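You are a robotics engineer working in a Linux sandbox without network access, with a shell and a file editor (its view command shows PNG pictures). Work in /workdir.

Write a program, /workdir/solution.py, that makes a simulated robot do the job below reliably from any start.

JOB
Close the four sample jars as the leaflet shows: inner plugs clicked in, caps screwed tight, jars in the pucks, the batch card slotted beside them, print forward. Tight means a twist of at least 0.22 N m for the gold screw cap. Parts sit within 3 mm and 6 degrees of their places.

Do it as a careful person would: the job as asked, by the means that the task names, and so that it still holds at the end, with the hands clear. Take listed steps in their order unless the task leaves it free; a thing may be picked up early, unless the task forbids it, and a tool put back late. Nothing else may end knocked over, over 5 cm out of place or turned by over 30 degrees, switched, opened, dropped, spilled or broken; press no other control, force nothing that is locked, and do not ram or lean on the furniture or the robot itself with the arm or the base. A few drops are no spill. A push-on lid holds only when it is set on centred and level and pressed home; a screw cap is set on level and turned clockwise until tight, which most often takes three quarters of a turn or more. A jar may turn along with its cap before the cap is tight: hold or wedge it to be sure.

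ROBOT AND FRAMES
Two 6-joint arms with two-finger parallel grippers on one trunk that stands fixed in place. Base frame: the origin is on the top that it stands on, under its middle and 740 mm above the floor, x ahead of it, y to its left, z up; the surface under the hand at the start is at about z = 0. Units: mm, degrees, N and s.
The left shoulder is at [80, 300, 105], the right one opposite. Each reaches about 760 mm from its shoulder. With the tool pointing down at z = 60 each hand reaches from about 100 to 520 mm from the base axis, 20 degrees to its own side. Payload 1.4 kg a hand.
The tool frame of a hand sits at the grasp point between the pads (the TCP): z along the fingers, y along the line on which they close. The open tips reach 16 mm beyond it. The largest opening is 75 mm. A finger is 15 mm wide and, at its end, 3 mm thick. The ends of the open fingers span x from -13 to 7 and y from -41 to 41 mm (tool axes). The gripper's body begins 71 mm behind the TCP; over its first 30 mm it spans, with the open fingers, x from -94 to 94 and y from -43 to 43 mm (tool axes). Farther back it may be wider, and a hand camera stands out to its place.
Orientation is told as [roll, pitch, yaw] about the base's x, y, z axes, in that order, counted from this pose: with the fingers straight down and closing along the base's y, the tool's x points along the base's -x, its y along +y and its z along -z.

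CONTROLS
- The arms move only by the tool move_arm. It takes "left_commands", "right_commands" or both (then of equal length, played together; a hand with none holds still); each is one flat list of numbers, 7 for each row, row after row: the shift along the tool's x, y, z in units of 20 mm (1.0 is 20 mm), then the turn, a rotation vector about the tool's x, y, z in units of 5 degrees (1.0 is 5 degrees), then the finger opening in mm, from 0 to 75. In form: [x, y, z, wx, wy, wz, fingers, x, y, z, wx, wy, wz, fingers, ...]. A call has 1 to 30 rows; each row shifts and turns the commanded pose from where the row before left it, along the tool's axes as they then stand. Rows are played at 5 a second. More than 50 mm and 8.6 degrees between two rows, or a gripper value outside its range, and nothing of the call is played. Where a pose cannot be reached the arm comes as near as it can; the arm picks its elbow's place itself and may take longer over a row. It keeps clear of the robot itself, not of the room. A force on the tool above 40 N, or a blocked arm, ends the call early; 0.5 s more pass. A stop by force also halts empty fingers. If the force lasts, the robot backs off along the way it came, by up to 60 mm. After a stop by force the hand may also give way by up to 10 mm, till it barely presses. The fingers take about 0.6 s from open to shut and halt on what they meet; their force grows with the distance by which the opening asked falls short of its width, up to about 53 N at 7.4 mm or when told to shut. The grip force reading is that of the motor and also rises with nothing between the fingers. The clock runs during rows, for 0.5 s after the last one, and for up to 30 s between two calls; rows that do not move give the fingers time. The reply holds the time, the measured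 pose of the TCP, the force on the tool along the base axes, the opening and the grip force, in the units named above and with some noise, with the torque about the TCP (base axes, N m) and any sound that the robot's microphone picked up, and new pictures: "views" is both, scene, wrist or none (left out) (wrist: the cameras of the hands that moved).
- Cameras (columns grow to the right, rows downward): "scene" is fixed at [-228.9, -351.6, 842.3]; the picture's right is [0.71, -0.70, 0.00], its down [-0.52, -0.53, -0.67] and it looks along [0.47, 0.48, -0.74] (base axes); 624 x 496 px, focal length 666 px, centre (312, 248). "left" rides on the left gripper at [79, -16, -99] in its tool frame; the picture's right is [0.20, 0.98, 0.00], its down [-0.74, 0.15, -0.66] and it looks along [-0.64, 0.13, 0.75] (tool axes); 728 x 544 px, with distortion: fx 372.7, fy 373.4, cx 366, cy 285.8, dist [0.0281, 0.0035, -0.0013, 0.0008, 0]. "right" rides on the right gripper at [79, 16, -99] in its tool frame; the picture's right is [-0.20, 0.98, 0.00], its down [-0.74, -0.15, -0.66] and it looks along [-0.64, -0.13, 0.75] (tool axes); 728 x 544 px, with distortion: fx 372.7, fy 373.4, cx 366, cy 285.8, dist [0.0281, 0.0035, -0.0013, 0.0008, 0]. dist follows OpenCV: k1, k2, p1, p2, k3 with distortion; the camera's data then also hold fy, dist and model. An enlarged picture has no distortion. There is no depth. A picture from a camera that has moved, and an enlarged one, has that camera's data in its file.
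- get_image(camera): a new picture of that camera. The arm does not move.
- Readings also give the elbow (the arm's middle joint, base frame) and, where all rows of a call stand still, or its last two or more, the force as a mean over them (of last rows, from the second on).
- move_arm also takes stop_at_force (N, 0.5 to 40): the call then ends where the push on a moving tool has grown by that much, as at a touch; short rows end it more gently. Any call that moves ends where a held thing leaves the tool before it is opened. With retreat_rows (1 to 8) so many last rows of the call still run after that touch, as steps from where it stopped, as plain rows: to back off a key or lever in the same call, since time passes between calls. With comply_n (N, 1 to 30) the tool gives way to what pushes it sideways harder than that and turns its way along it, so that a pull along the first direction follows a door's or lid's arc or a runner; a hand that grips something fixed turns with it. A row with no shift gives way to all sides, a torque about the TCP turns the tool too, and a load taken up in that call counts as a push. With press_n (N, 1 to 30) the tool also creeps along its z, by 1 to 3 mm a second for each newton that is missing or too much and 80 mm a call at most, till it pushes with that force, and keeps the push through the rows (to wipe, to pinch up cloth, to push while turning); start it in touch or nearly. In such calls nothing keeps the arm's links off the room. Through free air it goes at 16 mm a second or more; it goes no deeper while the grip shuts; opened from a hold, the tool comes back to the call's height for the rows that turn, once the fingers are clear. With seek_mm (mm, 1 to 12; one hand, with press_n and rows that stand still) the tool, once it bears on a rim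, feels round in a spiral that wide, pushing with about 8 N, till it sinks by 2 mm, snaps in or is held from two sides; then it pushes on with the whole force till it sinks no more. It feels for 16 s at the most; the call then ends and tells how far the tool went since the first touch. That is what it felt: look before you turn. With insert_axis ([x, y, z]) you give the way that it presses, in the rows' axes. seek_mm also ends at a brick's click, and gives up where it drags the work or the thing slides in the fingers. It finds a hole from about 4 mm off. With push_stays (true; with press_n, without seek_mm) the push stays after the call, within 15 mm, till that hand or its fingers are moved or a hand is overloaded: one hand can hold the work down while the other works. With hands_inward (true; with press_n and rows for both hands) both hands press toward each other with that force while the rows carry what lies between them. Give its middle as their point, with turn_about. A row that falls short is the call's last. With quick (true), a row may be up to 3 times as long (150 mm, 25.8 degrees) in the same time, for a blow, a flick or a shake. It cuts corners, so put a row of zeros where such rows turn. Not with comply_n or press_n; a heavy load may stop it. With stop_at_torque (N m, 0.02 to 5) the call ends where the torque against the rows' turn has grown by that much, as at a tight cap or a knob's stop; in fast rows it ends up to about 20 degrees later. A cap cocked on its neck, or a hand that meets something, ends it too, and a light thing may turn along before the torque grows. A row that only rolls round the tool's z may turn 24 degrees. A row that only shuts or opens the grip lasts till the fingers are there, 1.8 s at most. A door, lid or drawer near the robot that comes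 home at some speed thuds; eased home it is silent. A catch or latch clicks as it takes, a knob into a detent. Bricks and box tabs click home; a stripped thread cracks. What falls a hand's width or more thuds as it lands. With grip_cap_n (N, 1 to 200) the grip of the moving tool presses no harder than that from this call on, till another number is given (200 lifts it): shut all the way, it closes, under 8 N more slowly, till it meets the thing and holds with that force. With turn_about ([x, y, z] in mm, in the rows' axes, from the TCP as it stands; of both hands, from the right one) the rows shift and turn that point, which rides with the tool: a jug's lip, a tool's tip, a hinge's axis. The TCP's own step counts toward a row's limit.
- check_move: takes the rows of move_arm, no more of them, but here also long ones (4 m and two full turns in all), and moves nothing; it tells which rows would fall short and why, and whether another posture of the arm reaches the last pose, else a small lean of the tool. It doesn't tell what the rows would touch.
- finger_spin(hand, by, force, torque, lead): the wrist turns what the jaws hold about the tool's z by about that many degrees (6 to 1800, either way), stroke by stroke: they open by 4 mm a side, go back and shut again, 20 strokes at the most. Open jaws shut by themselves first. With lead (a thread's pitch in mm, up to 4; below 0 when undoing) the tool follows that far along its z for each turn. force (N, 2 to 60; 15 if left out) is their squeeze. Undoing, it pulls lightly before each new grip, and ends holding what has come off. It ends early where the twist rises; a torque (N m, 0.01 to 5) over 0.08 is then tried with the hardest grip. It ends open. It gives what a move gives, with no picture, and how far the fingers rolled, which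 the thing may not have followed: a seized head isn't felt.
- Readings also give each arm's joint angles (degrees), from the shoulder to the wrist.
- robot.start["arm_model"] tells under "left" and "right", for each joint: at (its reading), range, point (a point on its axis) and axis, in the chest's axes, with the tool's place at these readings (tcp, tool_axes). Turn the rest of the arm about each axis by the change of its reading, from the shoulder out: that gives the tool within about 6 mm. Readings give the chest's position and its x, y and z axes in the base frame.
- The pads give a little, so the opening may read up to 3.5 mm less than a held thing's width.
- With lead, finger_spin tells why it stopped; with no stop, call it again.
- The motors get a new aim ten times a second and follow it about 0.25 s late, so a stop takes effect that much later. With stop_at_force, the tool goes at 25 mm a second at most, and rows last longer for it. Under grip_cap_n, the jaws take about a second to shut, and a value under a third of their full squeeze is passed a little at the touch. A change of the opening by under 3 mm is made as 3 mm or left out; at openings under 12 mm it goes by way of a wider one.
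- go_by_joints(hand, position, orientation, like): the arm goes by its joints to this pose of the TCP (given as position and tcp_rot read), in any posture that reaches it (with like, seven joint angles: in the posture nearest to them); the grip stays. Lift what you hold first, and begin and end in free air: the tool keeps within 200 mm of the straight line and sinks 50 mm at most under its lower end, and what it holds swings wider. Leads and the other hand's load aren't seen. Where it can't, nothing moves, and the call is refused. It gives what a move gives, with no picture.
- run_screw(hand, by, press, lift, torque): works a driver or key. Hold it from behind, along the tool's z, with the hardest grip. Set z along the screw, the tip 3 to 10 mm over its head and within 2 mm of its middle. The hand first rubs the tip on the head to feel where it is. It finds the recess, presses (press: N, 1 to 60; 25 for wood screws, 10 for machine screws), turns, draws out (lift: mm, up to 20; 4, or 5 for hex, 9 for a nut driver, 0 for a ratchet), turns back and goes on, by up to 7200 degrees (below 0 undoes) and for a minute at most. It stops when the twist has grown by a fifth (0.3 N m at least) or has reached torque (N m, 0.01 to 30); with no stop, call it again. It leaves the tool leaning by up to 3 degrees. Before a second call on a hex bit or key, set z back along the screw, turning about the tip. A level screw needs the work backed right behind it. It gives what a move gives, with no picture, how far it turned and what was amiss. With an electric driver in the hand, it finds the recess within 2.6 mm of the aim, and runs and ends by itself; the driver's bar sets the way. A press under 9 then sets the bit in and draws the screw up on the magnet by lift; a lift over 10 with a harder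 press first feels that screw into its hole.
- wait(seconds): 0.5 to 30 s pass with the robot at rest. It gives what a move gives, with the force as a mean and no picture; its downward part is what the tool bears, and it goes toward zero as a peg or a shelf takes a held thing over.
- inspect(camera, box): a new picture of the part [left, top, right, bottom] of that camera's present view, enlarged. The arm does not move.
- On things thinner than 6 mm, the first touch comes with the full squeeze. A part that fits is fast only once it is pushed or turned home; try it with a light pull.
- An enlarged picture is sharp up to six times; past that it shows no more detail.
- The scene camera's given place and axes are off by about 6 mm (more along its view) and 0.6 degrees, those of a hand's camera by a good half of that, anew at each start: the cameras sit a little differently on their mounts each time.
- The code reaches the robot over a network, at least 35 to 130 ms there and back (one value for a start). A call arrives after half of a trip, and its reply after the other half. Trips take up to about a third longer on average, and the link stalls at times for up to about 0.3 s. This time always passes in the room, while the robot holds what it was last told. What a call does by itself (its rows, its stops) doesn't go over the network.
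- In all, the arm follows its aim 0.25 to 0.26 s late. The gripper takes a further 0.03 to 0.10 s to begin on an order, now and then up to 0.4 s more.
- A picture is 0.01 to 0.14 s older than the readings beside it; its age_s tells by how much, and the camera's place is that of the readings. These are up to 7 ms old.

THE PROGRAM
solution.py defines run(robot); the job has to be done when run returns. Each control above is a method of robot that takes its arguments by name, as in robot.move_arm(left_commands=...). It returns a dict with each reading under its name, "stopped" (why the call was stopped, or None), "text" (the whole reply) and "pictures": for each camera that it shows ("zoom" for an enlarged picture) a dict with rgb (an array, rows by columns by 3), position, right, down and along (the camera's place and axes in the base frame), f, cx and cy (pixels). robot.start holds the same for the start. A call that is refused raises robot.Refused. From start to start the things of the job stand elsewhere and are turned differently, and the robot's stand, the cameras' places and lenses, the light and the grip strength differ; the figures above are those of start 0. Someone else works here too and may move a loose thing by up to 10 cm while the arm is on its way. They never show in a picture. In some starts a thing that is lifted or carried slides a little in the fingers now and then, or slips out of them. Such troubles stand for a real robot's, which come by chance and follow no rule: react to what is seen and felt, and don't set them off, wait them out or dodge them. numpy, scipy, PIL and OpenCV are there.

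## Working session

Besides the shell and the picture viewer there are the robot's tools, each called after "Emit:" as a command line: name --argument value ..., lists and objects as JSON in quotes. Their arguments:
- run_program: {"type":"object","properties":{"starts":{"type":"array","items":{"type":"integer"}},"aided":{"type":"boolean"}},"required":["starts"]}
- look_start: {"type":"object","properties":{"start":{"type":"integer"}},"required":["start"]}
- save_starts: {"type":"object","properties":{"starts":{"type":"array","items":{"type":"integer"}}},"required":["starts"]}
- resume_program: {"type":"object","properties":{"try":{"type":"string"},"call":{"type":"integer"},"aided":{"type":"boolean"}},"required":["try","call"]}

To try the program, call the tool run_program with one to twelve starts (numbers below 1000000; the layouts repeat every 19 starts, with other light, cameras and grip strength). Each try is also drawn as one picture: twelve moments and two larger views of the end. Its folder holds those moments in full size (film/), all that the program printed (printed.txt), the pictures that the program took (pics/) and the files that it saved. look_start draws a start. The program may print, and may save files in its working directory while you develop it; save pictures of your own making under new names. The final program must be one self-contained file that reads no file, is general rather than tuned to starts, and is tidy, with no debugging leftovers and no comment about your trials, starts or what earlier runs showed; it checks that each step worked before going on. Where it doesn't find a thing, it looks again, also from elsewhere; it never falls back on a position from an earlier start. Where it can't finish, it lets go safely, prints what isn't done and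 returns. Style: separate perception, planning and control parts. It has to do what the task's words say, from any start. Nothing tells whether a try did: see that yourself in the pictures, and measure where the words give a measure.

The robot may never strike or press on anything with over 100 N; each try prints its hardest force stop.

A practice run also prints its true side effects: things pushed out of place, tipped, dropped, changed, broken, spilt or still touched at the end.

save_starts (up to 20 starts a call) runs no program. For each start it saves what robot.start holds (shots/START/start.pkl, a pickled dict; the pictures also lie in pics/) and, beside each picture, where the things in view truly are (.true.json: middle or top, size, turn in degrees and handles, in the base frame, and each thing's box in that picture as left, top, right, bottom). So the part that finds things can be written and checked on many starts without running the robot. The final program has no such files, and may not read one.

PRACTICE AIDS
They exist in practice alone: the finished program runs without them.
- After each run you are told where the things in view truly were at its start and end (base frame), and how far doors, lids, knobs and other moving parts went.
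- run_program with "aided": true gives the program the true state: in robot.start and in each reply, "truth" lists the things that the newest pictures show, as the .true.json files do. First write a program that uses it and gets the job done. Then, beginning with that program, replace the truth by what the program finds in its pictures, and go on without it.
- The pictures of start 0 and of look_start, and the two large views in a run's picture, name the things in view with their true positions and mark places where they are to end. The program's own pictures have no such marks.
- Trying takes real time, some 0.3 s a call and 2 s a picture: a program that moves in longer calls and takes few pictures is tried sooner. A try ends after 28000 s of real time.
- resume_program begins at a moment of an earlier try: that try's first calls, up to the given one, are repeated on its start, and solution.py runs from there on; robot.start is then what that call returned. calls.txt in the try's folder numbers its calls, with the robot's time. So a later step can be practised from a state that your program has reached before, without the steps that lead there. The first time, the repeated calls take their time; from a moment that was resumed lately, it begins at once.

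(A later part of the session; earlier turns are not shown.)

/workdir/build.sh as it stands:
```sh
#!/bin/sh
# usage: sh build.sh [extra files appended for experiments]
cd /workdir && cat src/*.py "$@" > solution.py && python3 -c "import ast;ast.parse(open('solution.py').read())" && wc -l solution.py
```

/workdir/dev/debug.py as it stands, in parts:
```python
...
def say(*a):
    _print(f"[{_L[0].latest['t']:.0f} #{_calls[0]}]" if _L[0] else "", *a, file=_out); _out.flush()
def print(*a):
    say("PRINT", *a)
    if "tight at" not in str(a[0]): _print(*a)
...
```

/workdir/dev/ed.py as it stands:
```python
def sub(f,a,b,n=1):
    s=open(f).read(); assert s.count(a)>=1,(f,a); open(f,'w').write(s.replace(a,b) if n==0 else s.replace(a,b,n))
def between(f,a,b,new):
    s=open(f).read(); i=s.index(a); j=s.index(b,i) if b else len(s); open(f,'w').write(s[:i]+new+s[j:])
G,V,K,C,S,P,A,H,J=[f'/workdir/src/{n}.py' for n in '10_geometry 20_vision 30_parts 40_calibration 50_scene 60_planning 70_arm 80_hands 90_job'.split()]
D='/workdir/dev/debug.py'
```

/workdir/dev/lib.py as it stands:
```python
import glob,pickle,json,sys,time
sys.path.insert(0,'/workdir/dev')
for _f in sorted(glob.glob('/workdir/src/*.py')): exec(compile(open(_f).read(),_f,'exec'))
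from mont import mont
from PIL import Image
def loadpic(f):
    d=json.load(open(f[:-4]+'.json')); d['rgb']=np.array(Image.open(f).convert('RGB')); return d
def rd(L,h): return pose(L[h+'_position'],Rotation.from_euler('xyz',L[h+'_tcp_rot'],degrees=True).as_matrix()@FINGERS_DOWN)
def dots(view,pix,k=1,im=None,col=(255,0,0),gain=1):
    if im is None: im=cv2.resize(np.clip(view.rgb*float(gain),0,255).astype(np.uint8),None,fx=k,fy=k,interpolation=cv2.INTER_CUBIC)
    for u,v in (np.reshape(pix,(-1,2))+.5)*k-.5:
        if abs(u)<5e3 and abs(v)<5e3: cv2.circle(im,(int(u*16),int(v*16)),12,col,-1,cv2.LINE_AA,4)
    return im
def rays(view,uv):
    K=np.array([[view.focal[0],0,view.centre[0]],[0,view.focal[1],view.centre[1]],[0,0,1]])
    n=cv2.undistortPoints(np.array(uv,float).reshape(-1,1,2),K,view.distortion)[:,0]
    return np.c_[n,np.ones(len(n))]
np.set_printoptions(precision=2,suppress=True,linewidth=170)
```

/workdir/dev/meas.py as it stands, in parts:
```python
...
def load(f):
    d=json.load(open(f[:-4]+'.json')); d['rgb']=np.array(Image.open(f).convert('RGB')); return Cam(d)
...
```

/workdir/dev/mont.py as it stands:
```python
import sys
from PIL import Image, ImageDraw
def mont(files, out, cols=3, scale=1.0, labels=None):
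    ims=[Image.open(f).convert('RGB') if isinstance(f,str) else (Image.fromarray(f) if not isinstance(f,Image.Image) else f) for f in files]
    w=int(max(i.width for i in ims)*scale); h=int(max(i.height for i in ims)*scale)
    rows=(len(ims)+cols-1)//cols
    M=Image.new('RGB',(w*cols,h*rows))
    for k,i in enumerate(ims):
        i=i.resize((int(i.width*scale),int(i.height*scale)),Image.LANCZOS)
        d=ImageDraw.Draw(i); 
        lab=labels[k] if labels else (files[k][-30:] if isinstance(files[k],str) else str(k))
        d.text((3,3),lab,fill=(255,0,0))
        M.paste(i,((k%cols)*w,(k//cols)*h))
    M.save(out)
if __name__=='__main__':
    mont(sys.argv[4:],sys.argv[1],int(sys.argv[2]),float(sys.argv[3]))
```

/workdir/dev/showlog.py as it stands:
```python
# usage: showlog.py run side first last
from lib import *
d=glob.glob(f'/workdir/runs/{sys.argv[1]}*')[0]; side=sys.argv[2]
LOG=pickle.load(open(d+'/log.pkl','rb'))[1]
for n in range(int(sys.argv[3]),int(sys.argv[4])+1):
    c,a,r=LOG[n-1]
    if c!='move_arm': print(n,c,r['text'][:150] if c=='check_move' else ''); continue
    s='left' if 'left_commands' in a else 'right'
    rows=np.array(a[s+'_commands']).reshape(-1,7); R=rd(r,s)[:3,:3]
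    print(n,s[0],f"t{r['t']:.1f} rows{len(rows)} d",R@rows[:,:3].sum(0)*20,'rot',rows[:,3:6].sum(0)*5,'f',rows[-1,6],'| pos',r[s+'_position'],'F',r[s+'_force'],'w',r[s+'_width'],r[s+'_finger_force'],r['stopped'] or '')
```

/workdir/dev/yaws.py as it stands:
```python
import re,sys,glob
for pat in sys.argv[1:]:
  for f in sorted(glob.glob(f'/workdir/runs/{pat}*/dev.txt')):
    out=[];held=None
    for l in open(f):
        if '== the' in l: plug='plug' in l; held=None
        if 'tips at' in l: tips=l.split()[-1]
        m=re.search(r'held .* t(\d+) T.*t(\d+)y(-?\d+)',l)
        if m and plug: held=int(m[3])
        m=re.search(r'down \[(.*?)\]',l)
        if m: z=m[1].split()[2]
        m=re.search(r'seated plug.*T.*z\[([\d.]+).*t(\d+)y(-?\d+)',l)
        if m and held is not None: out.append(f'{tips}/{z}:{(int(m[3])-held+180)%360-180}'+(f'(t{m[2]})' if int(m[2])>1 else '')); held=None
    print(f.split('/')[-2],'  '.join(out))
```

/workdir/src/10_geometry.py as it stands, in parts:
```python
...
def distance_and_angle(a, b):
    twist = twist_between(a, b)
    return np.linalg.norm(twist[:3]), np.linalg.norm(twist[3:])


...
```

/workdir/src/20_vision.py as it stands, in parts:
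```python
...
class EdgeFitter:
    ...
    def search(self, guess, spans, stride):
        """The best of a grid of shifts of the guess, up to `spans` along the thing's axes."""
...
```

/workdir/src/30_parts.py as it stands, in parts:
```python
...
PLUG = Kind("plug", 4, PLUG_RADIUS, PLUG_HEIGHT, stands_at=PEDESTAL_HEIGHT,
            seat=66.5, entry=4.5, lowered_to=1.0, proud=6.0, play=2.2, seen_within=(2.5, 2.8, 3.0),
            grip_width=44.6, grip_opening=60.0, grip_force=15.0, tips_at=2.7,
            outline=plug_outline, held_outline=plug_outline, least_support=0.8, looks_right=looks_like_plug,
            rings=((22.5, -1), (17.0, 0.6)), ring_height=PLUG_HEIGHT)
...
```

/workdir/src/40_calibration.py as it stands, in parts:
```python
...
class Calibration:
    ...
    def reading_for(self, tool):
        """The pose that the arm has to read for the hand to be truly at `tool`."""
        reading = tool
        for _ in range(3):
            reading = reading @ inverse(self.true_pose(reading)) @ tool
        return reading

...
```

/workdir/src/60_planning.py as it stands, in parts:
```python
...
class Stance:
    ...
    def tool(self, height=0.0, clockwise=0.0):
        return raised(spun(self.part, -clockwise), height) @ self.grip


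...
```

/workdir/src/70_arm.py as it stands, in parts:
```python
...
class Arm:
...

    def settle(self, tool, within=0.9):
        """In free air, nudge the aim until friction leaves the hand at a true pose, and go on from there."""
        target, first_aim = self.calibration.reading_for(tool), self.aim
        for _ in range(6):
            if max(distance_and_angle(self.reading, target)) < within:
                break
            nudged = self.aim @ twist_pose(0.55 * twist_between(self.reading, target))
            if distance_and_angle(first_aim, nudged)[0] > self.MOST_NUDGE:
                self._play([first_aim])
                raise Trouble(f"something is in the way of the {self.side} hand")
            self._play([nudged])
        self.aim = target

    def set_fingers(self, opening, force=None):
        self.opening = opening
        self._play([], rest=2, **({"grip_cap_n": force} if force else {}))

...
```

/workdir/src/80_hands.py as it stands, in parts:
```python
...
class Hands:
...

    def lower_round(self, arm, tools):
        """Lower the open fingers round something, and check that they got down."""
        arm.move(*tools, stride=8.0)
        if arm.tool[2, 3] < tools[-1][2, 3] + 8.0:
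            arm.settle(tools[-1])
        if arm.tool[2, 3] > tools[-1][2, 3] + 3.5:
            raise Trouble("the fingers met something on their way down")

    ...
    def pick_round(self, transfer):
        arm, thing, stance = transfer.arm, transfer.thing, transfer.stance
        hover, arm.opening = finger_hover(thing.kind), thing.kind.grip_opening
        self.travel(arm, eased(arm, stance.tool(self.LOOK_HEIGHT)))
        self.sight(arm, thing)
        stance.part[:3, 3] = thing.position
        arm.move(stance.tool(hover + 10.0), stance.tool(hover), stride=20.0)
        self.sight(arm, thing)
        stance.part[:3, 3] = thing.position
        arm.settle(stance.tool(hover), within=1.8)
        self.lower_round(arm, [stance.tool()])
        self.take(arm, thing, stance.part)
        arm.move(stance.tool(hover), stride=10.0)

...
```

View /workdir/v/a.png

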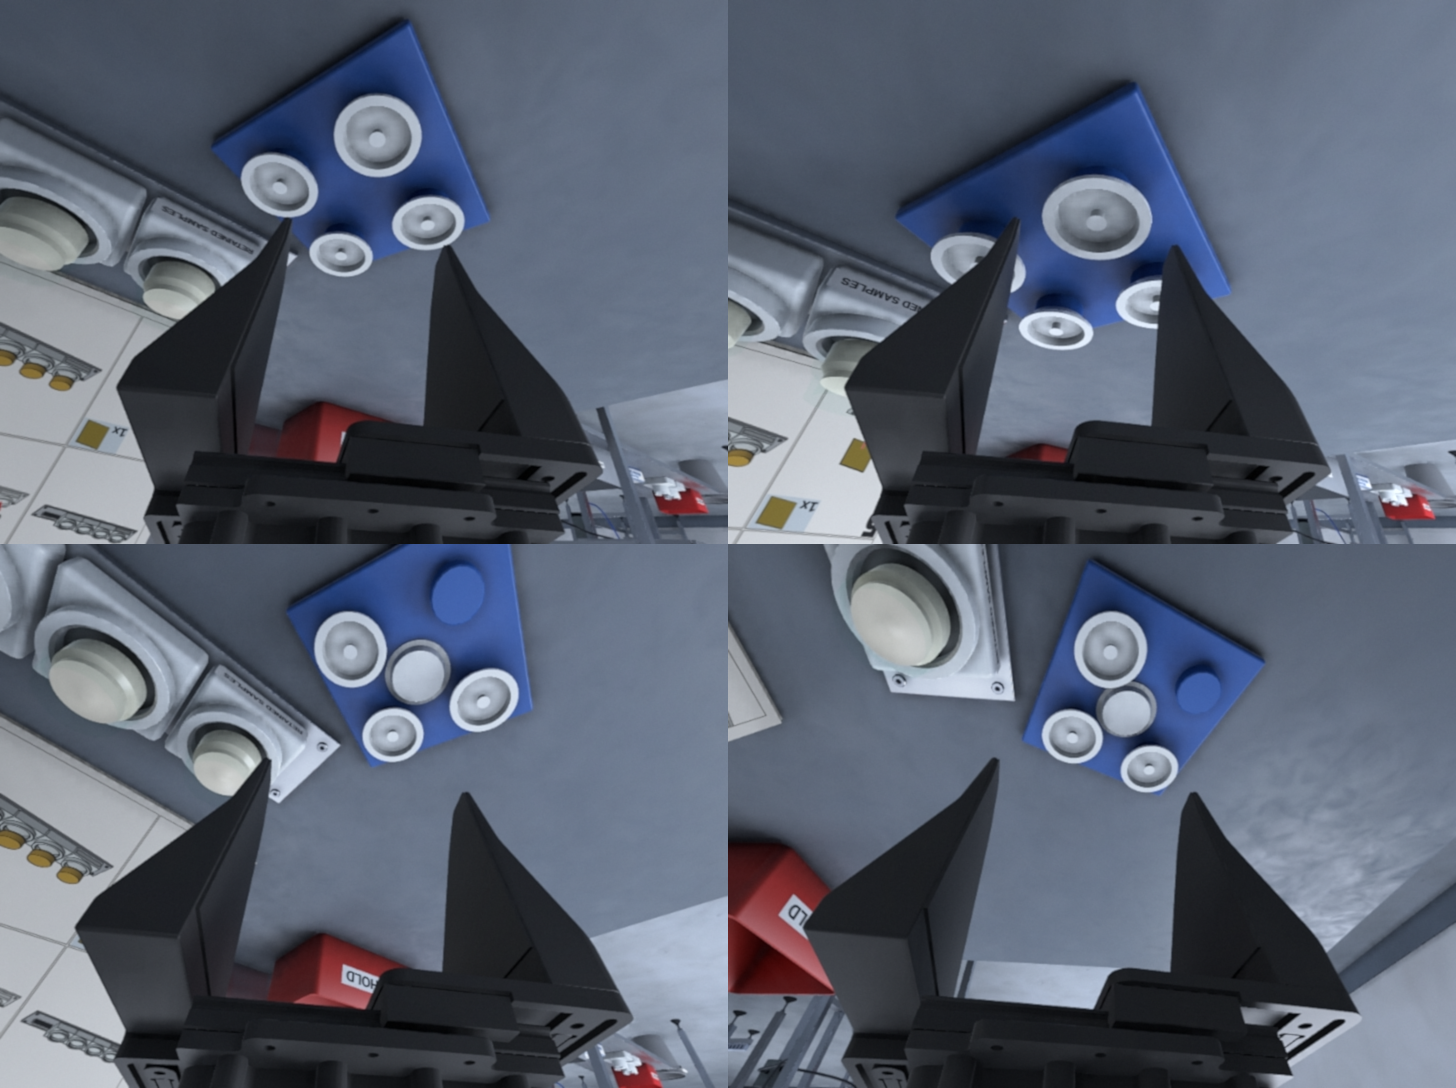

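```bash
cd /workdir && sed -n '/== the plug of puck 1/,/== the plug of puck 2/p' runs/039_start50/dev.txt | cut -c1-220; for s in 51 56 59 46; do echo "--- $s"; grep -B1 -A0 -E "confirm [a-z]+ False" runs/039_start$s/dev.txt | cut -c1-200; done; cd dev; python3 yaws.py 039
```

```text
[210 #145] == the plug of puck 1 real 255
[210 #146] PLAN left plug [268.9 317.3  20. ] -> [418.3 274.5  66.5] merit 10.3 lean 12 grip [-3.5  0.  20.6] heading 0 
[216 #148]   confirm plug True 0.91/126 R0.87/123 [269.  317.2  20. ] moved [ 0.1 -0.1  0. ] T[274, 317]z[20.0, 27.0]t0y-74
[218 #150]   confirm plug True 0.91/125 R0.86/82 [269.1 317.3  20. ] moved [0.1 0.1 0. ] T[274, 317]z[20.0, 27.0]t0y-74
[222 #153]   grip w 43.5 9.4
[222 #153]   tips at 0.9
[226 #157]   held 0.84/103 [-0.2 -0.6  0.6  0.4 -0.3  0. ] R0.72/123 w 43.5 at [417.3 274.7  93.3] t1 T[419, 266]z[90.0, 97.0]t1y-83
[227 #159]   held 0.87/106 [-0.2 -0.   0.2  0.2 -0.1  0. ] R0.66/111 w 43.5 at [417.3 274.7  81.9] t1 T[419, 266]z[78.0, 86.0]t0y-83
[233 #165]   down [ 1.2 -0.5  3.6 -0.  -0.2 -0.2] [1.9, -0.6, 2.6]
[238 #169]   stand_over plug left lean 12 stroke 0.0 merit 14.0
[238 #170]   seated plug 0.29/40 R0.76/137 None 
[240 #173]   seated plug 0.37/52 R0.76/174 None 
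[243 #176]   seated plug 0.29/40 R0.84/70 None 
[248 #179]   seated plug 0.45/63 R0.83/199 None 
[252 #182]  take_in R0.70/149 [0, 1, 0, 0]
[257 #185]  take_in R0.84/78 [0, 0, 0, 0]
[257 #185] things cap(349,-128,0) cap(366,-240,0) cap(143,-168,0) cap(257,-154,0) card(562,-193,12) plug(206,296,20) plug(185,358,20) plug(247,380,20) plug(319,275,0)
[257 #185] PRINT the plug of puck 1: the plug is not to be seen at its place
[257 #185]   RECOVER
[261 #188] PLAN left plug [319.4 274.8   0. ] -> [418.3 274.5  66.5] merit 12.0 lean 26 grip [-6.2  0.  20.6] heading -30 
[265 #190]   confirm plug True 0.95/131 R0.75/215 [318.9 275.    0. ] moved [-0.5  0.2  0. ] T[321, 272]z[0.0, 7.0]t0y26
[267 #192]   confirm plug True 0.81/112 R0.75/133 [319.2 274.8   0. ] moved [ 0.3 -0.3  0. ] T[321, 272]z[0.0, 7.0]t0y26
[270 #194]   grip w 42.9 15.4
[270 #194]   tips at 1.3
[274 #198]   held 0.84/101 [ 0.5 -0.5  0.7  0.1 -0.2  0. ] R0.72/121 w 42.9 at [416.7 274.9  90.7] t0 T[419, 266]z[87.0, 94.0]t0y55
[275 #200]   held 0.85/102 [ 0.2  0.1 -0.1 -0.  -0.1  0. ] R0.78/128 w 42.9 at [417.9 275.1  80.4] t0 T[420, 266]z[77.0, 84.0]t0y55
[278 #202]   down [-0.   0.   1.9 -0.1 -0.4 -0.1] [-0.1, 0.4, 1.4]
[284 #206]   stand_over plug left lean 12 stroke 0.0 merit 14.0
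[284 #207]   seated plug 0.90/126 R0.74/132 [ 0.8  0.2  0.7 -0.  -0.4 -0. ] T[421, 266]z[67.0, 74.0]t0y55
[295 #211]    * heard: snap
[295 #211]   snap at [1.5, -0.5, 28.7] [1.3, 0.3, 0.4]
[298 #212] == the plug of puck 2 real 327
--- 51
[189 #120]   confirm jar True 0.93/133 R0.95/264 [288.9  -1.3   0. ] moved [ 0.2 -0.1  0. ] T[296, -7]z[0.0, 41.0]t0y9
[190 #122]   confirm jar False 0.02/3 R0.82/190 [288.9  -1.3   0. ] moved [0. 0. 0.] 
--
[195 #125] PLAN left jar [314.8  58.    0. ] -> [413.4  14.   30. ] merit 12.0 lean 12 grip [-3.5  0.  33.9] heading 0 
[197 #127]   confirm jar False 0.06/9 R0.93/348 [314.8  58.    0. ] moved [0. 0. 0.] T[329, 79]z[0.0, 41.0]t0y9
--
[643 #448]   confirm cap True 0.91/124 R0.84/198 [ 205.6 -171.1    0. ] moved [-1.8 -0.2  0. ] T[222, -180]z[0.0, 21.0]t0y-98
[645 #450]   confirm cap False 0.40/55 R0.64/97 [ 205.6 -171.1    0. ] moved [0. 0. 0.] T[222, -180]z[0.0, 21.0]t0y-98
--- 56
[195 #127] PLAN right jar [315.8 -12.5   0. ] -> [425.5  25.6  30. ] merit 11.2 lean 12 grip [-3.5  0.  33.9] heading 0 
[202 #129]   confirm jar False 0.05/7 R0.95/336 [315.8 -12.5   0. ] moved [0. 0. 0.] 
--
[206 #132] PLAN right jar [321.5 -68.5   0. ] -> [425.5  25.6  30. ] merit 11.5 lean 12 grip [-3.5  0.  33.9] heading 0 
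[208 #134]   confirm jar False 0.08/12 R0.95/310 [321.5 -68.5   0. ] moved [0. 0. 0.] T[317, -104]z[0.0, 41.0]t0y-8
--- 59
[990 #628] PLAN right card [ 500.2 -290.5   12. ] -> [ 406.6 -184.7   12. ] merit 8.9 lean 20 grip [-0.  5. 45.] heading -75 
[997 #630]   confirm card False 0.45/45 r0.00/0 [ 500.2 -290.5   12. ] moved [0. 0. 0.] T[516, -274]z[12.0, 82.0]t0y-67
--- 46
[138 #61]   confirm jar True 0.85/120 R0.84/204 [125.9  69.5   0. ] moved [-0.2  0.6  0. ] T[121, 81]z[0.0, 41.0]t0y-60
[139 #63]   confirm jar False 0.02/3 R0.69/91 [125.9  69.5   0. ] moved [0. 0. 0.] 
039_start39 1.4/2.3:0  1.1/3.2:1  2.4/2.1:0  3.1/3.8:2
039_start43 2.2/2.6:0  1.6/3.:1  1.0/3.2:0  0.9/3.7:3
039_start46 3.8/3.1:2  1.1/2.9:0  2.8/2.9:-1  3.0/1.8:-1
039_start48 1.9/2.3:0  1.7/2.8:-1  2.1/4.:0  1.9/2.3:0
039_start49 2.3/2.3:1  1.9/2.2:0  1.5/1.8:0  4.3/0.9:-1
039_start50 1.3/1.9:0  1.8/2.7:0  2.1/1.9:0  2.1/1.1:0
039_start51 2.5/1.4:-1  2.3/1.7:0  1.4/2.4:0  2.2/1.9:0
039_start52 2.2/2.:0  2.8/2.8:0  1.9/2.2:0
039_start54 2.4/2.:0  2.9/1.:-1  2.1/1.6:-2  1.6/1.7:2
039_start56 1.4/2.9:0  2.0/2.4:0  3.1/1.6:0  2.4/1.2:0
039_start59 2.6/1.8:0  1.6/2.8:0  3.3/0.6:-1  2.2/2.1:-1
039_start66 1.4/3.:0  3.1/1.5:0  2.2/2.5:0  1.8/1.9:0
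```

```bash
cd /workdir/dev && python3 showlog.py 039_start50 left 149 170; cat yaws.py; ls ../runs/039_start50/film; grep -n "169\|17[0-9]" ../runs/039_start50/calls.txt | head -3
```

```text
149 l t217.5 rows4 d [  1.85  -0.96 -64.73] rot [-0.04 -0.09  0.11] f 60.0 | pos [274.4, 317.7, 53.6] F [-0.1, 0.4, -0.4] w 59.7 0.1 
150 get_image 
151 l t218.7 rows1 d [-1.24  0.6  -1.2 ] rot [-0.4   0.54  0.13] f 60.0 | pos [272.2, 317.6, 50.6] F [0.2, 1.0, 0.5] w 59.7 0.0 
152 l t219.7 rows2 d [  0.06  -0.06 -10.39] rot [ 0.    0.01 -0.  ] f 60.0 | pos [272.8, 318.9, 40.8] F [0.6, -0.5, 2.0] w 59.7 0.1 
153 l t221.8 rows2 d [0. 0. 0.] rot [0. 0. 0.] f 0.0 | pos [272.2, 318.3, 39.2] F [0.2, -0.1, -0.4] w 43.5 9.4 
154 l t222.8 rows2 d [-0.    0.09 10.38] rot [ 0.   -0.01 -0.  ] f 0.0 | pos [271.6, 318.1, 49.0] F [0.2, -1.2, -1.0] w 43.5 9.5 
155 check_move every row is in reach
156 l t226.1 rows13 d [140.95 -65.12  59.11] rot [ 2.51 -0.47  8.43] f 0.0 | pos [417.2, 265.2, 108.2] F [-1.2, 0.4, -0.7] w 43.5 9.0 
157 get_image 
158 l t227.3 rows2 d [  0.01   0.03 -12.66] rot [ 0.38  0.4  -0.12] f 0.0 | pos [417.6, 265.4, 96.6] F [0.7, -0.2, 0.7] w 43.5 9.5 
159 get_image 
160 l t228.4 rows1 d [ 0.28  0.2  -2.67] rot [ 0.13  0.11 -0.05] f 0.0 | pos [418.3, 265.3, 94.6] F [-0.2, -0.6, 1.1] w 43.5 9.4 
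161 l t229.1 rows1 d [ 0.23 -0.09 -1.03] rot [-0.11  0.17  0.08] f 0.0 | pos [419.3, 265.8, 93.7] F [-3.8, 0.0, -1.0] w 43.5 9.2 
162 l t229.9 rows1 d [-0.32 -0.36 -0.54] rot [-0.1   0.22  0.14] f 0.0 | pos [419.0, 264.7, 91.9] F [-3.5, 0.9, -1.4] w 43.5 8.9 
163 l t230.8 rows1 d [-0.15  0.24  0.45] rot [0.05 0.11 0.09] f 0.0 | pos [418.9, 265.9, 92.2] F [0.3, 1.1, 1.3] w 43.5 9.3 
164 l t231.5 rows1 d [-0.1  -0.42  0.29] rot [-0.02 -0.16  0.03] f 0.0 | pos [418.5, 265.0, 92.0] F [-0.2, -0.5, -1.1] w 43.5 9.9 
165 l t232.7 rows3 d [ 0.11  0.06 -7.01] rot [ 0.   -0.01 -0.01] f 0.0 | pos [419.9, 264.6, 88.3] F [1.9, -0.6, 2.6] w 43.5 9.5 
166 l t233.6 rows2 d [0. 0. 0.] rot [0. 0. 0.] f 47.0 | pos [420.0, 265.1, 88.0] F [-1.1, 0.0, 0.6] w 47.4 0.1 
167 l t234.8 rows2 d [0. 0. 0.] rot [0. 0. 0.] f 60.0 | pos [419.9, 264.9, 87.5] F [-0.9, 0.3, -0.2] w 60.3 0.0 
168 l t236.4 rows5 d [ 0.71 -0.11 46.8 ] rot [ 0.07 -0.3   0.15] f 60.0 | pos [420.1, 265.2, 131.3] F [0.0, 1.5, 0.7] w 60.3 0.1 
169 l t237.8 rows4 d [ 4.13 -0.76  4.03] rot [-1.05 -0.07  0.07] f 60.0 | pos [423.3, 264.4, 135.2] F [-1.6, 0.6, -0.8] w 60.3 0.0 
170 get_image 
import re,sys,glob
for pat in sys.argv[1:]:
  for f in sorted(glob.glob(f'/workdir/runs/{pat}*/dev.txt')):
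    out=[];held=None
    for l in open(f):
        if '== the' in l: plug='plug' in l; held=None
        if 'tips at' in l: tips=l.split()[-1]
        m=re.search(r'held .* t(\d+) T.*t(\d+)y(-?\d+)',l)
        if m and plug: held=int(m[3])
        m=re.search(r'down \[(.*?)\]',l)
        if m: z=m[1].split()[2]
        m=re.search(r'seated plug.*T.*z\[([\d.]+).*t(\d+)y(-?\d+)',l)
        if m and held is not None: out.append(f'{tips}/{z}:{(int(m[3])-held+180)%360-180}'+(f'(t{m[2]})' if int(m[2])>1 else '')); held=None
    print(f.split('/')[-2],'  '.join(out))
00_0s.png
01_41s.png
02_74s.png
03_114s.png
04_163s.png
05_227s.png
06_315s.png
07_436s.png
08_600s.png
09_702s.png
10_827s.png
11_960s.png
105:105 170.4 s move_arm
106:106 171.8 s move_arm
107:107 171.9 s check_move
```

```bash
cd /workdir/dev && cat > yaws.py <<'EOF'
import re,sys,glob
rows=[]
for pat in sys.argv[1:]:
  for f in sorted(glob.glob(f'/workdir/runs/{pat}*/dev.txt')):
    held=None;plug=False
    for l in open(f):
        if '== the' in l: plug='plug' in l; held=None
        if 'tips at' in l: tips=l.split()[-1]
        if 'grip w' in l: F=l.split()[-1]
        m=re.search(r'held .* t(\d+) T.*t(\d+)y(-?\d+)',l)
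        if m and plug: held=int(m[3])
        m=re.search(r'down \[(.*?)\] \[(.*?)\]',l)
        if m: z=m[1].split()[:3]; force=m[2]
        m=re.search(r'seated plug.*T.*z\[([\d.]+).*t(\d+)y(-?\d+)',l)
        if 'seated plug' in l and held is not None:
            rows.append((f.split('/')[-2],tips,F,z,force,(int(m[3])-held+180)%360-180 if m else 999,m and m[2])); held=None
print(len(rows),'low grip',sum(float(r[2])<11.5 for r in rows))
for r in rows:
    if abs(r[5])>=4 or int(r[6] or 0)>1: print(*r)
EOF
python3 yaws.py 028 029 03
cat > x_rel.py <<'EOF'
def _mv(robot, side, rows, **k):
    r = robot.move_arm(**{side + "_commands": [float(x) for row in rows for x in row]}, **k); return r
def _tp(robot, side, tag):
    r = robot.get_image(camera=side)
    say(tag, [(t["centre"], t["tilt"], round(t["yaw"])) for t in r["truth"] if "inner plug" in t["name"] and (t["centre"][2] > 40 or t["centre"][2] < 20)])
@experiment
def _x(robot):
    _tp(robot, "left", "before")
    for w in (47.0, 60.0):
        r = _mv(robot, "left", [[0] * 6 + [w]] * 2); _tp(robot, "left", f"open {w} {r['left_width']} {r['left_finger_force']}")
EOF
cd .. && sh build.sh dev/debug.py dev/resume.py dev/x_rel.py
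```

```text
142 low grip 32
028_start24 0.6 14.5 ['1.2', '-0.6', '4.2'] -0.3, 0.3, 1.6 4 0
028_start24 0.6 14.9 ['0.8', '0.4', '3.3'] 1.8, -0.3, 2.6 -7 0
028_start26 1.0 15.6 ['0.9', '-0.6', '3.4'] 0.6, 0.2, 2.9 -9 0
028_start26 -0.4 9.5 ['0.5', '0.1', '4.2'] 1.1, -0.9, 2.7 10 0
028_start27 0.9 10.7 ['-0.9', '-0.4', '3.6'] 1.1, 0.2, 2.0 8 0
028_start27 0.8 15.4 ['1.', '-0.8', '3.2'] 0.7, -0.6, 2.3 -20 0
028_start28 0.4 14.1 ['1.1', '-0.2', '3.4'] 1.6, 0.0, 1.8 999 None
028_start28 -0.6 13.1 ['0.9', '0.2', '4.9'] 2.9, 0.1, 4.3 6 0
028_start29 0.9 14.7 ['0.9', '0.8', '3.1'] 0.4, -0.8, 1.7 -5 0
028_start30 0.5 14.3 ['0.3', '-1.7', '3.4'] -0.1, 0.5, 1.0 -7 0
028_start31 0.3 16.9 ['-0.4', '-0.3', '3.7'] 2.4, -1.3, 2.2 -21 0
038_start33 1.1 13.8 ['0.2', '0.', '3.4'] -0.8, -1.6, 2.8 -31 0
038_start35 1.0 14.8 ['0.3', '0.5', '3.2'] 1.8, -0.8, 1.4 -7 0
038_start37 1.3 16.2 ['-0.3', '0.3', '2.7'] 0.9, 0.0, 2.4 32 0
038_start37 1.9 14.9 ['0.4', '0.2', '3.2'] 0.4, -0.8, -0.1 -4 0
039_start50 0.9 9.4 ['1.2', '-0.5', '3.6'] 1.9, -0.6, 2.6 999 None
2157 solution.py
```

Emit:
resume_program --try "039_start50" --call 165 --aided true

```text
start 50: the program ran to its end; ended at 235 s after 5 calls; force stops 0; side effects: none; picture: runs/040_start50/film.png
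truly, at the start (base frame, mm): sample jar middle [305.0, 202.0, 21.0], turned -97.0 degrees; sample jar middle [325.0, 110.0, 21.0], turned -38.0 degrees; sample jar middle [170.0, 30.0, 21.0], turned 72.0 degrees; sample jar middle [285.0, 5.0, 21.0], turned 19.0 degrees; batch card middle [537.0, -208.0, 47.0], turned -75.0 degrees; white inner plug middle [193.0, 363.0, 24.0], turned -74.0 degrees; gold screw cap middle [119.0, -160.0, 11.0], turned -34.0 degrees; white inner plug middle [210.0, 300.0, 24.0], turned -74.0 degrees; gold screw cap middle [234.0, -152.0, 11.0], turned -103.0 degrees; white inner plug middle [256.0, 381.0, 24.0], turned -74.0 degrees; gold screw cap middle [328.0, -131.0, 11.0], turned -89.0 degrees; white inner plug middle [274.0, 317.0, 24.0], turned -74.0 degrees; gold screw cap middle [339.0, -244.0, 11.0], turned 64.0 degrees; card stand middle [537.0, -208.0, 14.0], turned -75.0 degrees; plug board middle [233.0, 340.0, 10.0], turned -74.0 degrees; leaflet middle [642.0, 168.0, 133.0], turned -97.0 degrees
truly, at the end (base frame, mm): sample jar middle [419.0, 266.0, 51.0], turned -125.0 degrees; sample jar middle [420.0, 98.0, 51.0], turned -46.0 degrees; sample jar middle [420.0, 183.0, 51.0], turned 90.0 degrees; sample jar middle [420.0, 13.0, 51.0], turned 18.0 degrees; batch card middle [537.0, -208.0, 47.0], turned -75.0 degrees; white inner plug middle [193.0, 363.0, 24.0], turned -74.0 degrees; gold screw cap middle [119.0, -160.0, 11.0], turned -34.0 degrees; white inner plug middle [210.0, 300.0, 24.0], turned -74.0 degrees; gold screw cap middle [234.0, -152.0, 11.0], turned -103.0 degrees; white inner plug middle [256.0, 381.0, 24.0], turned -74.0 degrees; gold screw cap middle [328.0, -131.0, 11.0], turned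 -89.0 degrees; white inner plug middle [419.0, 266.0, 71.0], turned -91.0 degrees; gold screw cap middle [339.0, -244.0, 11.0], turned 64.0 degrees; plug board middle [233.0, 340.0, 10.0], turned -74.0 degrees; leaflet middle [642.0, 168.0, 133.0], turned -97.0 degrees
```

```bash
cd /workdir && cat runs/040_start50/dev.txt | cut -c1-200
```

```text
 before [([421.0, 265.0, 74.0], 1, -83)]
 open 47.0 47.4 0.0 [([419.0, 266.0, 71.0], 0, -91)]
 open 60.0 60.3 0.2 [([419.0, 266.0, 71.0], 0, -91)]
 END real 150
```

```bash
cd /workdir/dev && cat >> yaws.py <<'EOF'
import numpy as np
A=np.array([[float(r[1]),float(r[2]),*map(float,r[3]),*map(float,r[4].split(',')),min(abs(r[5]),40)] for r in rows])
for lo,hi in ((-2,.7),(.7,1.15),(1.15,1.6),(1.6,2.1),(2.1,2.7),(2.7,5)):
    B=A[(A[:,0]>=lo)&(A[:,0]<hi)]
    if len(B): print(lo,hi,len(B),'down z %.1f lat %.1f Fz %.1f'%(B[:,4].mean(),np.hypot(B[:,2],B[:,3]).mean(),B[:,7].mean()),'spins',sorted(B[:,8].astype(int).tolist())[::-1][:12])
EOF
python3 yaws.py 028 029 | tail -6;  python3 yaws.py 038 039 | tail -6
```

```text
-2 0.7 21 down z 3.9 lat 0.9 Fz 2.0 spins [40, 21, 10, 7, 7, 6, 4, 3, 3, 2, 2, 2]
0.7 1.15 11 down z 3.1 lat 0.9 Fz 1.8 spins [20, 9, 8, 5, 2, 1, 1, 1, 1, 1, 0]
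1.15 1.6 6 down z 2.7 lat 0.5 Fz 0.9 spins [1, 1, 1, 0, 0, 0]
1.6 2.1 6 down z 3.0 lat 1.0 Fz 0.6 spins [2, 2, 2, 1, 1, 0]
2.1 2.7 2 down z 1.6 lat 0.4 Fz 0.3 spins [3, 0]
2.7 5 1 down z 1.0 lat 0.3 Fz 2.0 spins [0]
-2 0.7 5 down z 3.2 lat 0.6 Fz 2.0 spins [1, 1, 1, 0, 0]
0.7 1.15 11 down z 3.2 lat 0.7 Fz 1.7 spins [40, 31, 7, 3, 2, 1, 1, 0, 0, 0, 0]
1.15 1.6 13 down z 2.4 lat 0.6 Fz 1.4 spins [32, 2, 2, 2, 1, 0, 0, 0, 0, 0, 0, 0]
1.6 2.1 26 down z 2.3 lat 0.7 Fz 1.1 spins [4, 2, 1, 1, 1, 1, 1, 1, 0, 0, 0, 0]
2.1 2.7 28 down z 2.2 lat 0.7 Fz 1.0 spins [3, 3, 2, 2, 2, 1, 1, 1, 1, 0, 0, 0]
2.7 5 12 down z 2.2 lat 0.8 Fz 0.9 spins [3, 2, 2, 1, 1, 1, 1, 1, 0, 0, 0, 0]
```

```bash
cd /workdir/dev && cat > t2.py <<'EOF'
from lib import *
import re
out=[]
for d in sorted(glob.glob('/workdir/runs/039_*')):
    LOG=pickle.load(open(d+'/log.pkl','rb'))[1]
    L=open(d+'/dev.txt').read().splitlines()
    for i,l in enumerate(L):
        m=re.match(r'\[\d+ #(\d+)\]\s+grip w 4[2-4]',l)
        if m and 'tips' in L[i+1]:
            n=int(m[1]); side='left' if 'left_commands' in LOG[n-1][1] else 'right'; tips=float(L[i+1].split()[-1])
            k=n-1; seq=[]
            while LOG[k][0]=='move_arm':
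                c,a,r=LOG[k]; rows=np.array(a[side+'_commands']).reshape(-1,7); dz=(rd(r,side)[:3,:3]@rows[:,:3].sum(0)*20)[2]
                seq.append((dz,r[side+'_position'][2]-LOG[n-1][2][side+'_position'][2]+tips))
                if dz<-8: break
                k-=1
            out.append(seq[::-1])
for s in out[:26]: print(' '.join(f'({a:.1f})->{b:.1f}' for a,b in s))
print(np.mean([s[-1][1]-s[-2][1] for s in out]),np.std([s[-1][1]-s[-2][1] for s in out]),np.std([s[-2][1] for s in out]))
EOF
python3 t2.py
```

```text
(-10.4)->3.4 (-0.4)->2.0 (0.4)->2.4 (0.0)->1.4
(-10.4)->4.0 (-0.7)->2.5 (0.0)->1.1
(-10.3)->3.4 (-0.4)->3.1 (0.0)->2.4
(-10.3)->2.0 (0.4)->1.3 (0.8)->0.8 (1.1)->1.2 (0.9)->2.1 (0.0)->3.1
(-10.4)->4.6 (-1.0)->3.6 (-0.5)->1.5 (0.7)->2.2 (0.0)->2.2
(-10.4)->3.0 (-0.1)->3.0 (-0.1)->2.1 (0.0)->1.6
(-10.4)->2.7 (0.0)->1.0
(-10.4)->3.7 (-0.5)->3.4 (0.0)->0.9
(-10.4)->3.7 (-0.5)->2.0 (0.4)->1.8 (0.5)->1.8 (0.5)->1.9 (0.5)->3.2 (0.0)->3.8
(-10.4)->2.7 (0.0)->2.3 (0.0)->1.1
(-10.3)->2.8 (0.0)->1.8 (0.5)->1.8 (0.5)->1.8 (0.5)->2.0 (0.4)->2.1 (0.0)->2.8
(-10.3)->3.2 (0.0)->3.0
(-10.3)->2.8 (0.0)->1.9
(-10.3)->3.1 (-0.2)->3.0 (-0.2)->2.4 (0.0)->1.7
(-10.3)->3.6 (-0.5)->3.5 (-0.4)->2.2 (0.3)->2.2 (0.0)->2.1
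(-10.3)->4.6 (-1.1)->3.4 (0.0)->1.9
(-10.3)->4.1 (-0.7)->1.8 (0.5)->1.8 (0.5)->2.3 (0.0)->2.3
(-10.3)->3.2 (-0.3)->2.4 (0.0)->1.9
(-10.3)->3.3 (-0.4)->3.3 (-0.4)->2.5 (0.0)->1.5
(-10.3)->3.6 (-0.5)->1.8 (0.5)->1.3 (0.8)->1.3 (0.8)->1.5 (0.7)->1.4 (0.8)->2.8 (0.0)->4.3
(-10.4)->2.5 (0.0)->0.9
(-10.4)->2.7 (0.0)->1.3
(-10.4)->2.1 (0.4)->1.8 (0.5)->1.9 (0.0)->1.8
(-10.4)->4.6 (-1.0)->2.8 (-0.1)->2.5 (0.0)->2.1
(-10.3)->2.5 (0.1)->2.0 (0.4)->2.3 (0.0)->2.1
(-10.4)->3.8 (-0.6)->1.9 (0.5)->2.4 (0.0)->2.5
-0.5040816326530612 0.8055823558840028 0.4181333342541515
```

```bash
cd /workdir && cat > dev/x_rel.py <<'EOF'
def _mv(robot, side, rows, **k):
    r = robot.move_arm(**{side + "_commands": [float(x) for row in rows for x in row]}, **k); return r
@experiment
def _x(robot):
    _mv(robot, "left", [[0] * 6 + [47]] * 2); _mv(robot, "left", [[0, 0, -1, 0, 0, 0, 60]] * 3)
    z = lambda r: r["left_position"][2]
    for mode in ("rest", "fingers", "long", "rest", "fingers", "long", "long"):
        _mv(robot, "left", [[0, 0, -0.52, 0, 0, 0, 60]] * 2)
        out = [z(_mv(robot, "left", [[0, 0, 0.26, 0, 0, 0, 60]] * 4 + [[0] * 6 + [60]] * (10 if mode == "long" else 0)))]
        for k in range(4):
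            out.append(z(_mv(robot, "left", [[0] * 6 + [60 if mode != "fingers" or k % 2 else 44]] * 2)))
        say(mode, out)
EOF
sh build.sh dev/debug.py dev/resume.py dev/x_rel.py
```

```text
2159 solution.py
```

Emit:
resume_program --try "039_start50" --call 165 --aided true

```text
start 50: the program ran to its end; ended at 288 s after 44 calls; force stops 0; side effects: none; picture: runs/041_start50/film.png
truly, at the start (base frame, mm): sample jar middle [305.0, 202.0, 21.0], turned -97.0 degrees; sample jar middle [325.0, 110.0, 21.0], turned -38.0 degrees; sample jar middle [170.0, 30.0, 21.0], turned 72.0 degrees; sample jar middle [285.0, 5.0, 21.0], turned 19.0 degrees; batch card middle [537.0, -208.0, 47.0], turned -75.0 degrees; white inner plug middle [193.0, 363.0, 24.0], turned -74.0 degrees; gold screw cap middle [119.0, -160.0, 11.0], turned -34.0 degrees; white inner plug middle [210.0, 300.0, 24.0], turned -74.0 degrees; gold screw cap middle [234.0, -152.0, 11.0], turned -103.0 degrees; white inner plug middle [256.0, 381.0, 24.0], turned -74.0 degrees; gold screw cap middle [328.0, -131.0, 11.0], turned -89.0 degrees; white inner plug middle [274.0, 317.0, 24.0], turned -74.0 degrees; gold screw cap middle [339.0, -244.0, 11.0], turned 64.0 degrees; card stand middle [537.0, -208.0, 14.0], turned -75.0 degrees; plug board middle [233.0, 340.0, 10.0], turned -74.0 degrees; leaflet middle [642.0, 168.0, 133.0], turned -97.0 degrees
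truly, at the end (base frame, mm): sample jar middle [420.0, 267.0, 51.0], turned -125.0 degrees; sample jar middle [420.0, 98.0, 51.0], turned -46.0 degrees; sample jar middle [420.0, 183.0, 51.0], turned 90.0 degrees; sample jar middle [420.0, 13.0, 51.0], turned 18.0 degrees; batch card middle [537.0, -208.0, 47.0], turned -75.0 degrees; white inner plug middle [193.0, 363.0, 24.0], turned -74.0 degrees; gold screw cap middle [119.0, -160.0, 11.0], turned -34.0 degrees; white inner plug middle [210.0, 300.0, 24.0], turned -74.0 degrees; gold screw cap middle [234.0, -152.0, 11.0], turned -103.0 degrees; white inner plug middle [256.0, 381.0, 24.0], turned -74.0 degrees; gold screw cap middle [328.0, -131.0, 11.0], turned -89.0 degrees; white inner plug middle [321.0, 272.0, 4.0], turned 26.0 degrees; gold screw cap middle [339.0, -244.0, 11.0], turned 64.0 degrees; plug board middle [233.0, 340.0, 10.0], turned -74.0 degrees; leaflet middle [642.0, 168.0, 133.0], turned -97.0 degrees
```

```bash
cd /workdir && cat runs/041_start50/dev.txt | cut -c1-200
```

```text
 rest [143.2, 143.3, 143.3, 143.2, 143.2]
 fingers [146.3, 143.5, 143.5, 143.6, 143.5]
 long [145.3, 145.3, 145.3, 145.2, 145.2]
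 rest [145.0, 145.1, 145.0, 145.0, 145.0]
 fingers [145.9, 144.4, 144.5, 144.6, 144.7]
 long [144.3, 144.3, 144.3, 144.2, 144.2]
 long [145.0, 145.0, 144.9, 144.9, 144.9]
 END real 33
```

```bash
cd /workdir && cat > dev/x_rel.py <<'EOF'
def _mv(robot, side, rows, **k):
    r = robot.move_arm(**{side + "_commands": [float(x) for row in rows for x in row]}, **k); return r
@experiment
def _x(robot):
    robot.get_image(camera="left")
    _mv(robot, "left", [[0] * 6 + [47]] * 2); _mv(robot, "left", [[0, 0, -1, 0, 0, 0, 60]] * 3)
    z = lambda r: tuple(np.round(np.array(r["left_position"]) - [400, 265, 144], 1).tolist())
    for step in (4, 6, 10, 16):
      for sign in (1, -1, 1):
        _mv(robot, "left", [[0, 0, -0.26 * sign, 0, 0, 0, 60]] * 2)
        out = [z(_mv(robot, "left", [[0, 0, 0.26 * sign, 0, 0, 0, 60]] * 2))]
        for k in range(4):
            out.append(z(_mv(robot, "left", [[0] * 6 + [60 if k % 2 else 60 - step]] * (1 + (sign < 0)))))
        say(step, sign, *out)
EOF
sh build.sh dev/debug.py dev/resume.py dev/x_rel.py
```

```text
2161 solution.py
```

Emit:
resume_program --try "039_start50" --call 165 --aided true

```text
start 50: the program ran to its end; ended at 313 s after 75 calls; force stops 0; side effects: none; picture: runs/042_start50/film.png
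truly, at the start (base frame, mm): sample jar middle [305.0, 202.0, 21.0], turned -97.0 degrees; sample jar middle [325.0, 110.0, 21.0], turned -38.0 degrees; sample jar middle [170.0, 30.0, 21.0], turned 72.0 degrees; sample jar middle [285.0, 5.0, 21.0], turned 19.0 degrees; batch card middle [537.0, -208.0, 47.0], turned -75.0 degrees; white inner plug middle [193.0, 363.0, 24.0], turned -74.0 degrees; gold screw cap middle [119.0, -160.0, 11.0], turned -34.0 degrees; white inner plug middle [210.0, 300.0, 24.0], turned -74.0 degrees; gold screw cap middle [234.0, -152.0, 11.0], turned -103.0 degrees; white inner plug middle [256.0, 381.0, 24.0], turned -74.0 degrees; gold screw cap middle [328.0, -131.0, 11.0], turned -89.0 degrees; white inner plug middle [274.0, 317.0, 24.0], turned -74.0 degrees; gold screw cap middle [339.0, -244.0, 11.0], turned 64.0 degrees; card stand middle [537.0, -208.0, 14.0], turned -75.0 degrees; plug board middle [233.0, 340.0, 10.0], turned -74.0 degrees; leaflet middle [642.0, 168.0, 133.0], turned -97.0 degrees
truly, at the end (base frame, mm): sample jar middle [419.0, 267.0, 51.0], turned -125.0 degrees; sample jar middle [420.0, 98.0, 51.0], turned -46.0 degrees; sample jar middle [420.0, 183.0, 51.0], turned 90.0 degrees; sample jar middle [420.0, 13.0, 51.0], turned 18.0 degrees; batch card middle [537.0, -208.0, 47.0], turned -75.0 degrees; white inner plug middle [193.0, 363.0, 24.0], turned -74.0 degrees; gold screw cap middle [119.0, -160.0, 11.0], turned -34.0 degrees; white inner plug middle [210.0, 300.0, 24.0], turned -74.0 degrees; gold screw cap middle [234.0, -152.0, 11.0], turned -103.0 degrees; white inner plug middle [256.0, 381.0, 24.0], turned -74.0 degrees; gold screw cap middle [328.0, -131.0, 11.0], turned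 -89.0 degrees; white inner plug middle [420.0, 267.0, 71.0], turned -137.0 degrees; gold screw cap middle [339.0, -244.0, 11.0], turned 64.0 degrees; plug board middle [233.0, 340.0, 10.0], turned -74.0 degrees; leaflet middle [642.0, 168.0, 133.0], turned -97.0 degrees
```

```bash
cd /workdir && cat runs/042_start50/dev.txt | cut -c1-200
```

```text
 4 1 (6.8, 1.5, -1.4) (6.9, 1.2, -2.1) (6.4, 1.2, -1.9) (7.1, 1.0, -1.8) (7.1, 1.4, -1.8)
 4 -1 (6.3, 0.9, -3.6) (6.3, 0.4, -0.7) (6.3, 0.5, -0.7) (6.4, 0.5, -0.7) (6.4, 0.6, -0.7)
 4 1 (6.1, 1.6, -0.4) (6.0, 0.9, -1.1) (5.9, 1.0, -0.8) (5.9, 1.1, -0.8) (5.9, 1.1, -0.8)
 6 1 (5.9, 1.8, 0.5) (5.8, 1.2, 0.0) (5.7, 1.1, -0.1) (6.3, 1.1, -1.6) (5.5, 1.0, -1.5)
 6 -1 (6.0, 0.8, -1.7) (6.1, 1.2, -1.7) (6.2, 1.0, -0.9) (6.1, 0.6, -0.1) (6.1, 0.7, -0.1)
 6 1 (5.7, 0.3, -0.5) (5.8, 0.8, -0.4) (6.0, 0.5, -0.3) (6.4, 1.2, -0.3) (6.1, 0.5, -0.2)
 10 1 (6.6, 0.3, 0.0) (6.7, 0.7, -0.3) (6.6, 0.5, -0.3) (6.2, -0.1, -0.6) (6.3, 0.3, -0.4)
 10 -1 (6.8, 0.6, -1.8) (6.8, 0.6, -0.7) (6.7, 0.6, -0.6) (6.7, 0.6, -0.6) (6.8, 0.6, -0.6)
 10 1 (6.9, 0.9, 0.4) (6.1, 0.6, -0.7) (6.0, 0.9, -0.7) (6.8, 0.4, -0.8) (6.8, 0.4, -0.8)
 16 1 (6.7, 0.3, 0.6) (6.5, 0.5, -0.6) (6.5, 0.8, -0.6) (6.5, 0.5, -0.6) (6.5, 0.8, -0.7)
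 16 -1 (6.6, 1.1, -2.5) (6.6, 0.9, -1.1) (6.6, 0.9, -1.1) (6.8, 1.3, -1.0) (6.8, 1.1, -1.0)
 16 1 (6.8, 1.5, -0.3) (6.7, 1.1, -0.4) (6.7, 1.0, -0.4) (6.6, 1.0, -0.5) (6.6, 1.5, -0.5)
 END real 45
```

```bash
cd /workdir/dev && cat > e1.py <<'EOF'
from ed import *
between(A,'''    def settle(self, tool, within=0.9):''','''            if max(distance_and_angle(self.reading, target)) < within:''','''    def settle(self, tool, within=0.9, shaking=False):
        """In free air, nudge the aim until friction leaves the hand at a true pose, and go on from there.

        A move of the fingers shakes the joints loose; with `shaking`, that is allowed for.
        """
        target, first_aim = self.calibration.reading_for(tool), self.aim
        for change in (-4.0, 4.0) * 3:
            if shaking:
                self.set_fingers(self.opening + change)
''')
sub(H,'''    def lower_round(self, arm, tools):''','''    def lower_round(self, arm, tools, exactly=False):''')
sub(H,'''            arm.settle(tools[-1])
''','''            arm.settle(tools[-1], shaking=exactly)
''')
sub(H,'''        self.lower_round(arm, [stance.tool()])
        self.take''','''        self.lower_round(arm, [stance.tool()], exactly=thing.kind is PLUG)
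        self.take''')
sub(K,'tips_at=2.7','tips_at=2.9')
EOF
python3 e1.py
```

```text
(no output)
```

```bash
cd /workdir && sh build.sh dev/debug.py && cp -r src src_old5 && cat > dev/summ.py <<'EOF'
# one line per start: final truth as last seen in dev.txt
import re,sys,glob
for pat in sys.argv[1:]:
  for f in sorted(glob.glob(f'/workdir/runs/{pat}*/dev.txt')):
    L=open(f).read().splitlines(); caps=[]; 
    for i,l in enumerate(L):
        m=re.search(r'cap (\d) is tight at ([\d.]+)',l)
        if m: caps.append(m[2]+'@'+(re.search(r'z\[(\d+)',L[i-1]) or '??')[1])
    card=[l for l in L if 'seated card' in l]
    print(f.split('/')[-2],*caps,'card',card[-1].split(']')[-2][-22:]+card[-1].split(']')[-1] if card else None,'snaps',sum('snap at' in l for l in L),'wig',sum('WIGGLE' in l for l in L),'str',sum('STRAIGHTEN' in l for l in L),'rec',sum('RECOVER' in l for l in L))
EOF
python3 dev/summ.py 039
```

```text
2127 solution.py
039_start39 0.38@58 0.36@58 0.32@58 0.30@58 card z[12.0, 82.0t0y-90 snaps 4 wig 0 str 0 rec 0
039_start43 0.34@58 0.36@58 0.35@58 0.35@58 card z[12.0, 82.0t0y-90 snaps 4 wig 0 str 0 rec 2
039_start46 0.36@58 0.38@58 0.41@58 0.30@58 card z[12.0, 82.0t0y-90 snaps 4 wig 1 str 0 rec 1
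039_start48 0.44@58 0.31@58 0.38@58 0.35@58 card z[12.0, 82.0t0y-90 snaps 4 wig 0 str 0 rec 0
039_start49 0.42@58 0.32@58 0.40@58 0.33@58 card z[12.0, 82.0t2y-90 snaps 4 wig 1 str 0 rec 0
039_start50 0.37@58 0.35@58 0.37@58 0.37@58 card z[12.0, 82.0t0y-90 snaps 4 wig 0 str 0 rec 1
039_start51 0.30@58 0.31@58 0.31@58 0.31@58 card z[12.0, 82.0t2y-90 snaps 4 wig 1 str 0 rec 3
039_start52 0.30@58 0.32@58 0.32@58 card z[12.0, 82.0t0y-90 snaps 3 wig 0 str 0 rec 7
039_start54 0.36@58 0.38@58 0.29@58 0.31@58 card z[12.0, 82.0t0y-90 snaps 4 wig 1 str 0 rec 0
039_start56 0.41@58 0.37@58 0.34@58 0.30@58 card z[12.0, 82.0t0y-90 snaps 4 wig 0 str 0 rec 2
039_start59 0.29@58 0.33@58 0.38@58 0.37@58 card z[12.0, 82.0t0y-90 snaps 4 wig 0 str 0 rec 1
039_start66 0.32@58 0.36@58 0.39@58 0.43@58 card z[12.0, 82.0t0y-90 snaps 4 wig 0 str 0 rec 0
```

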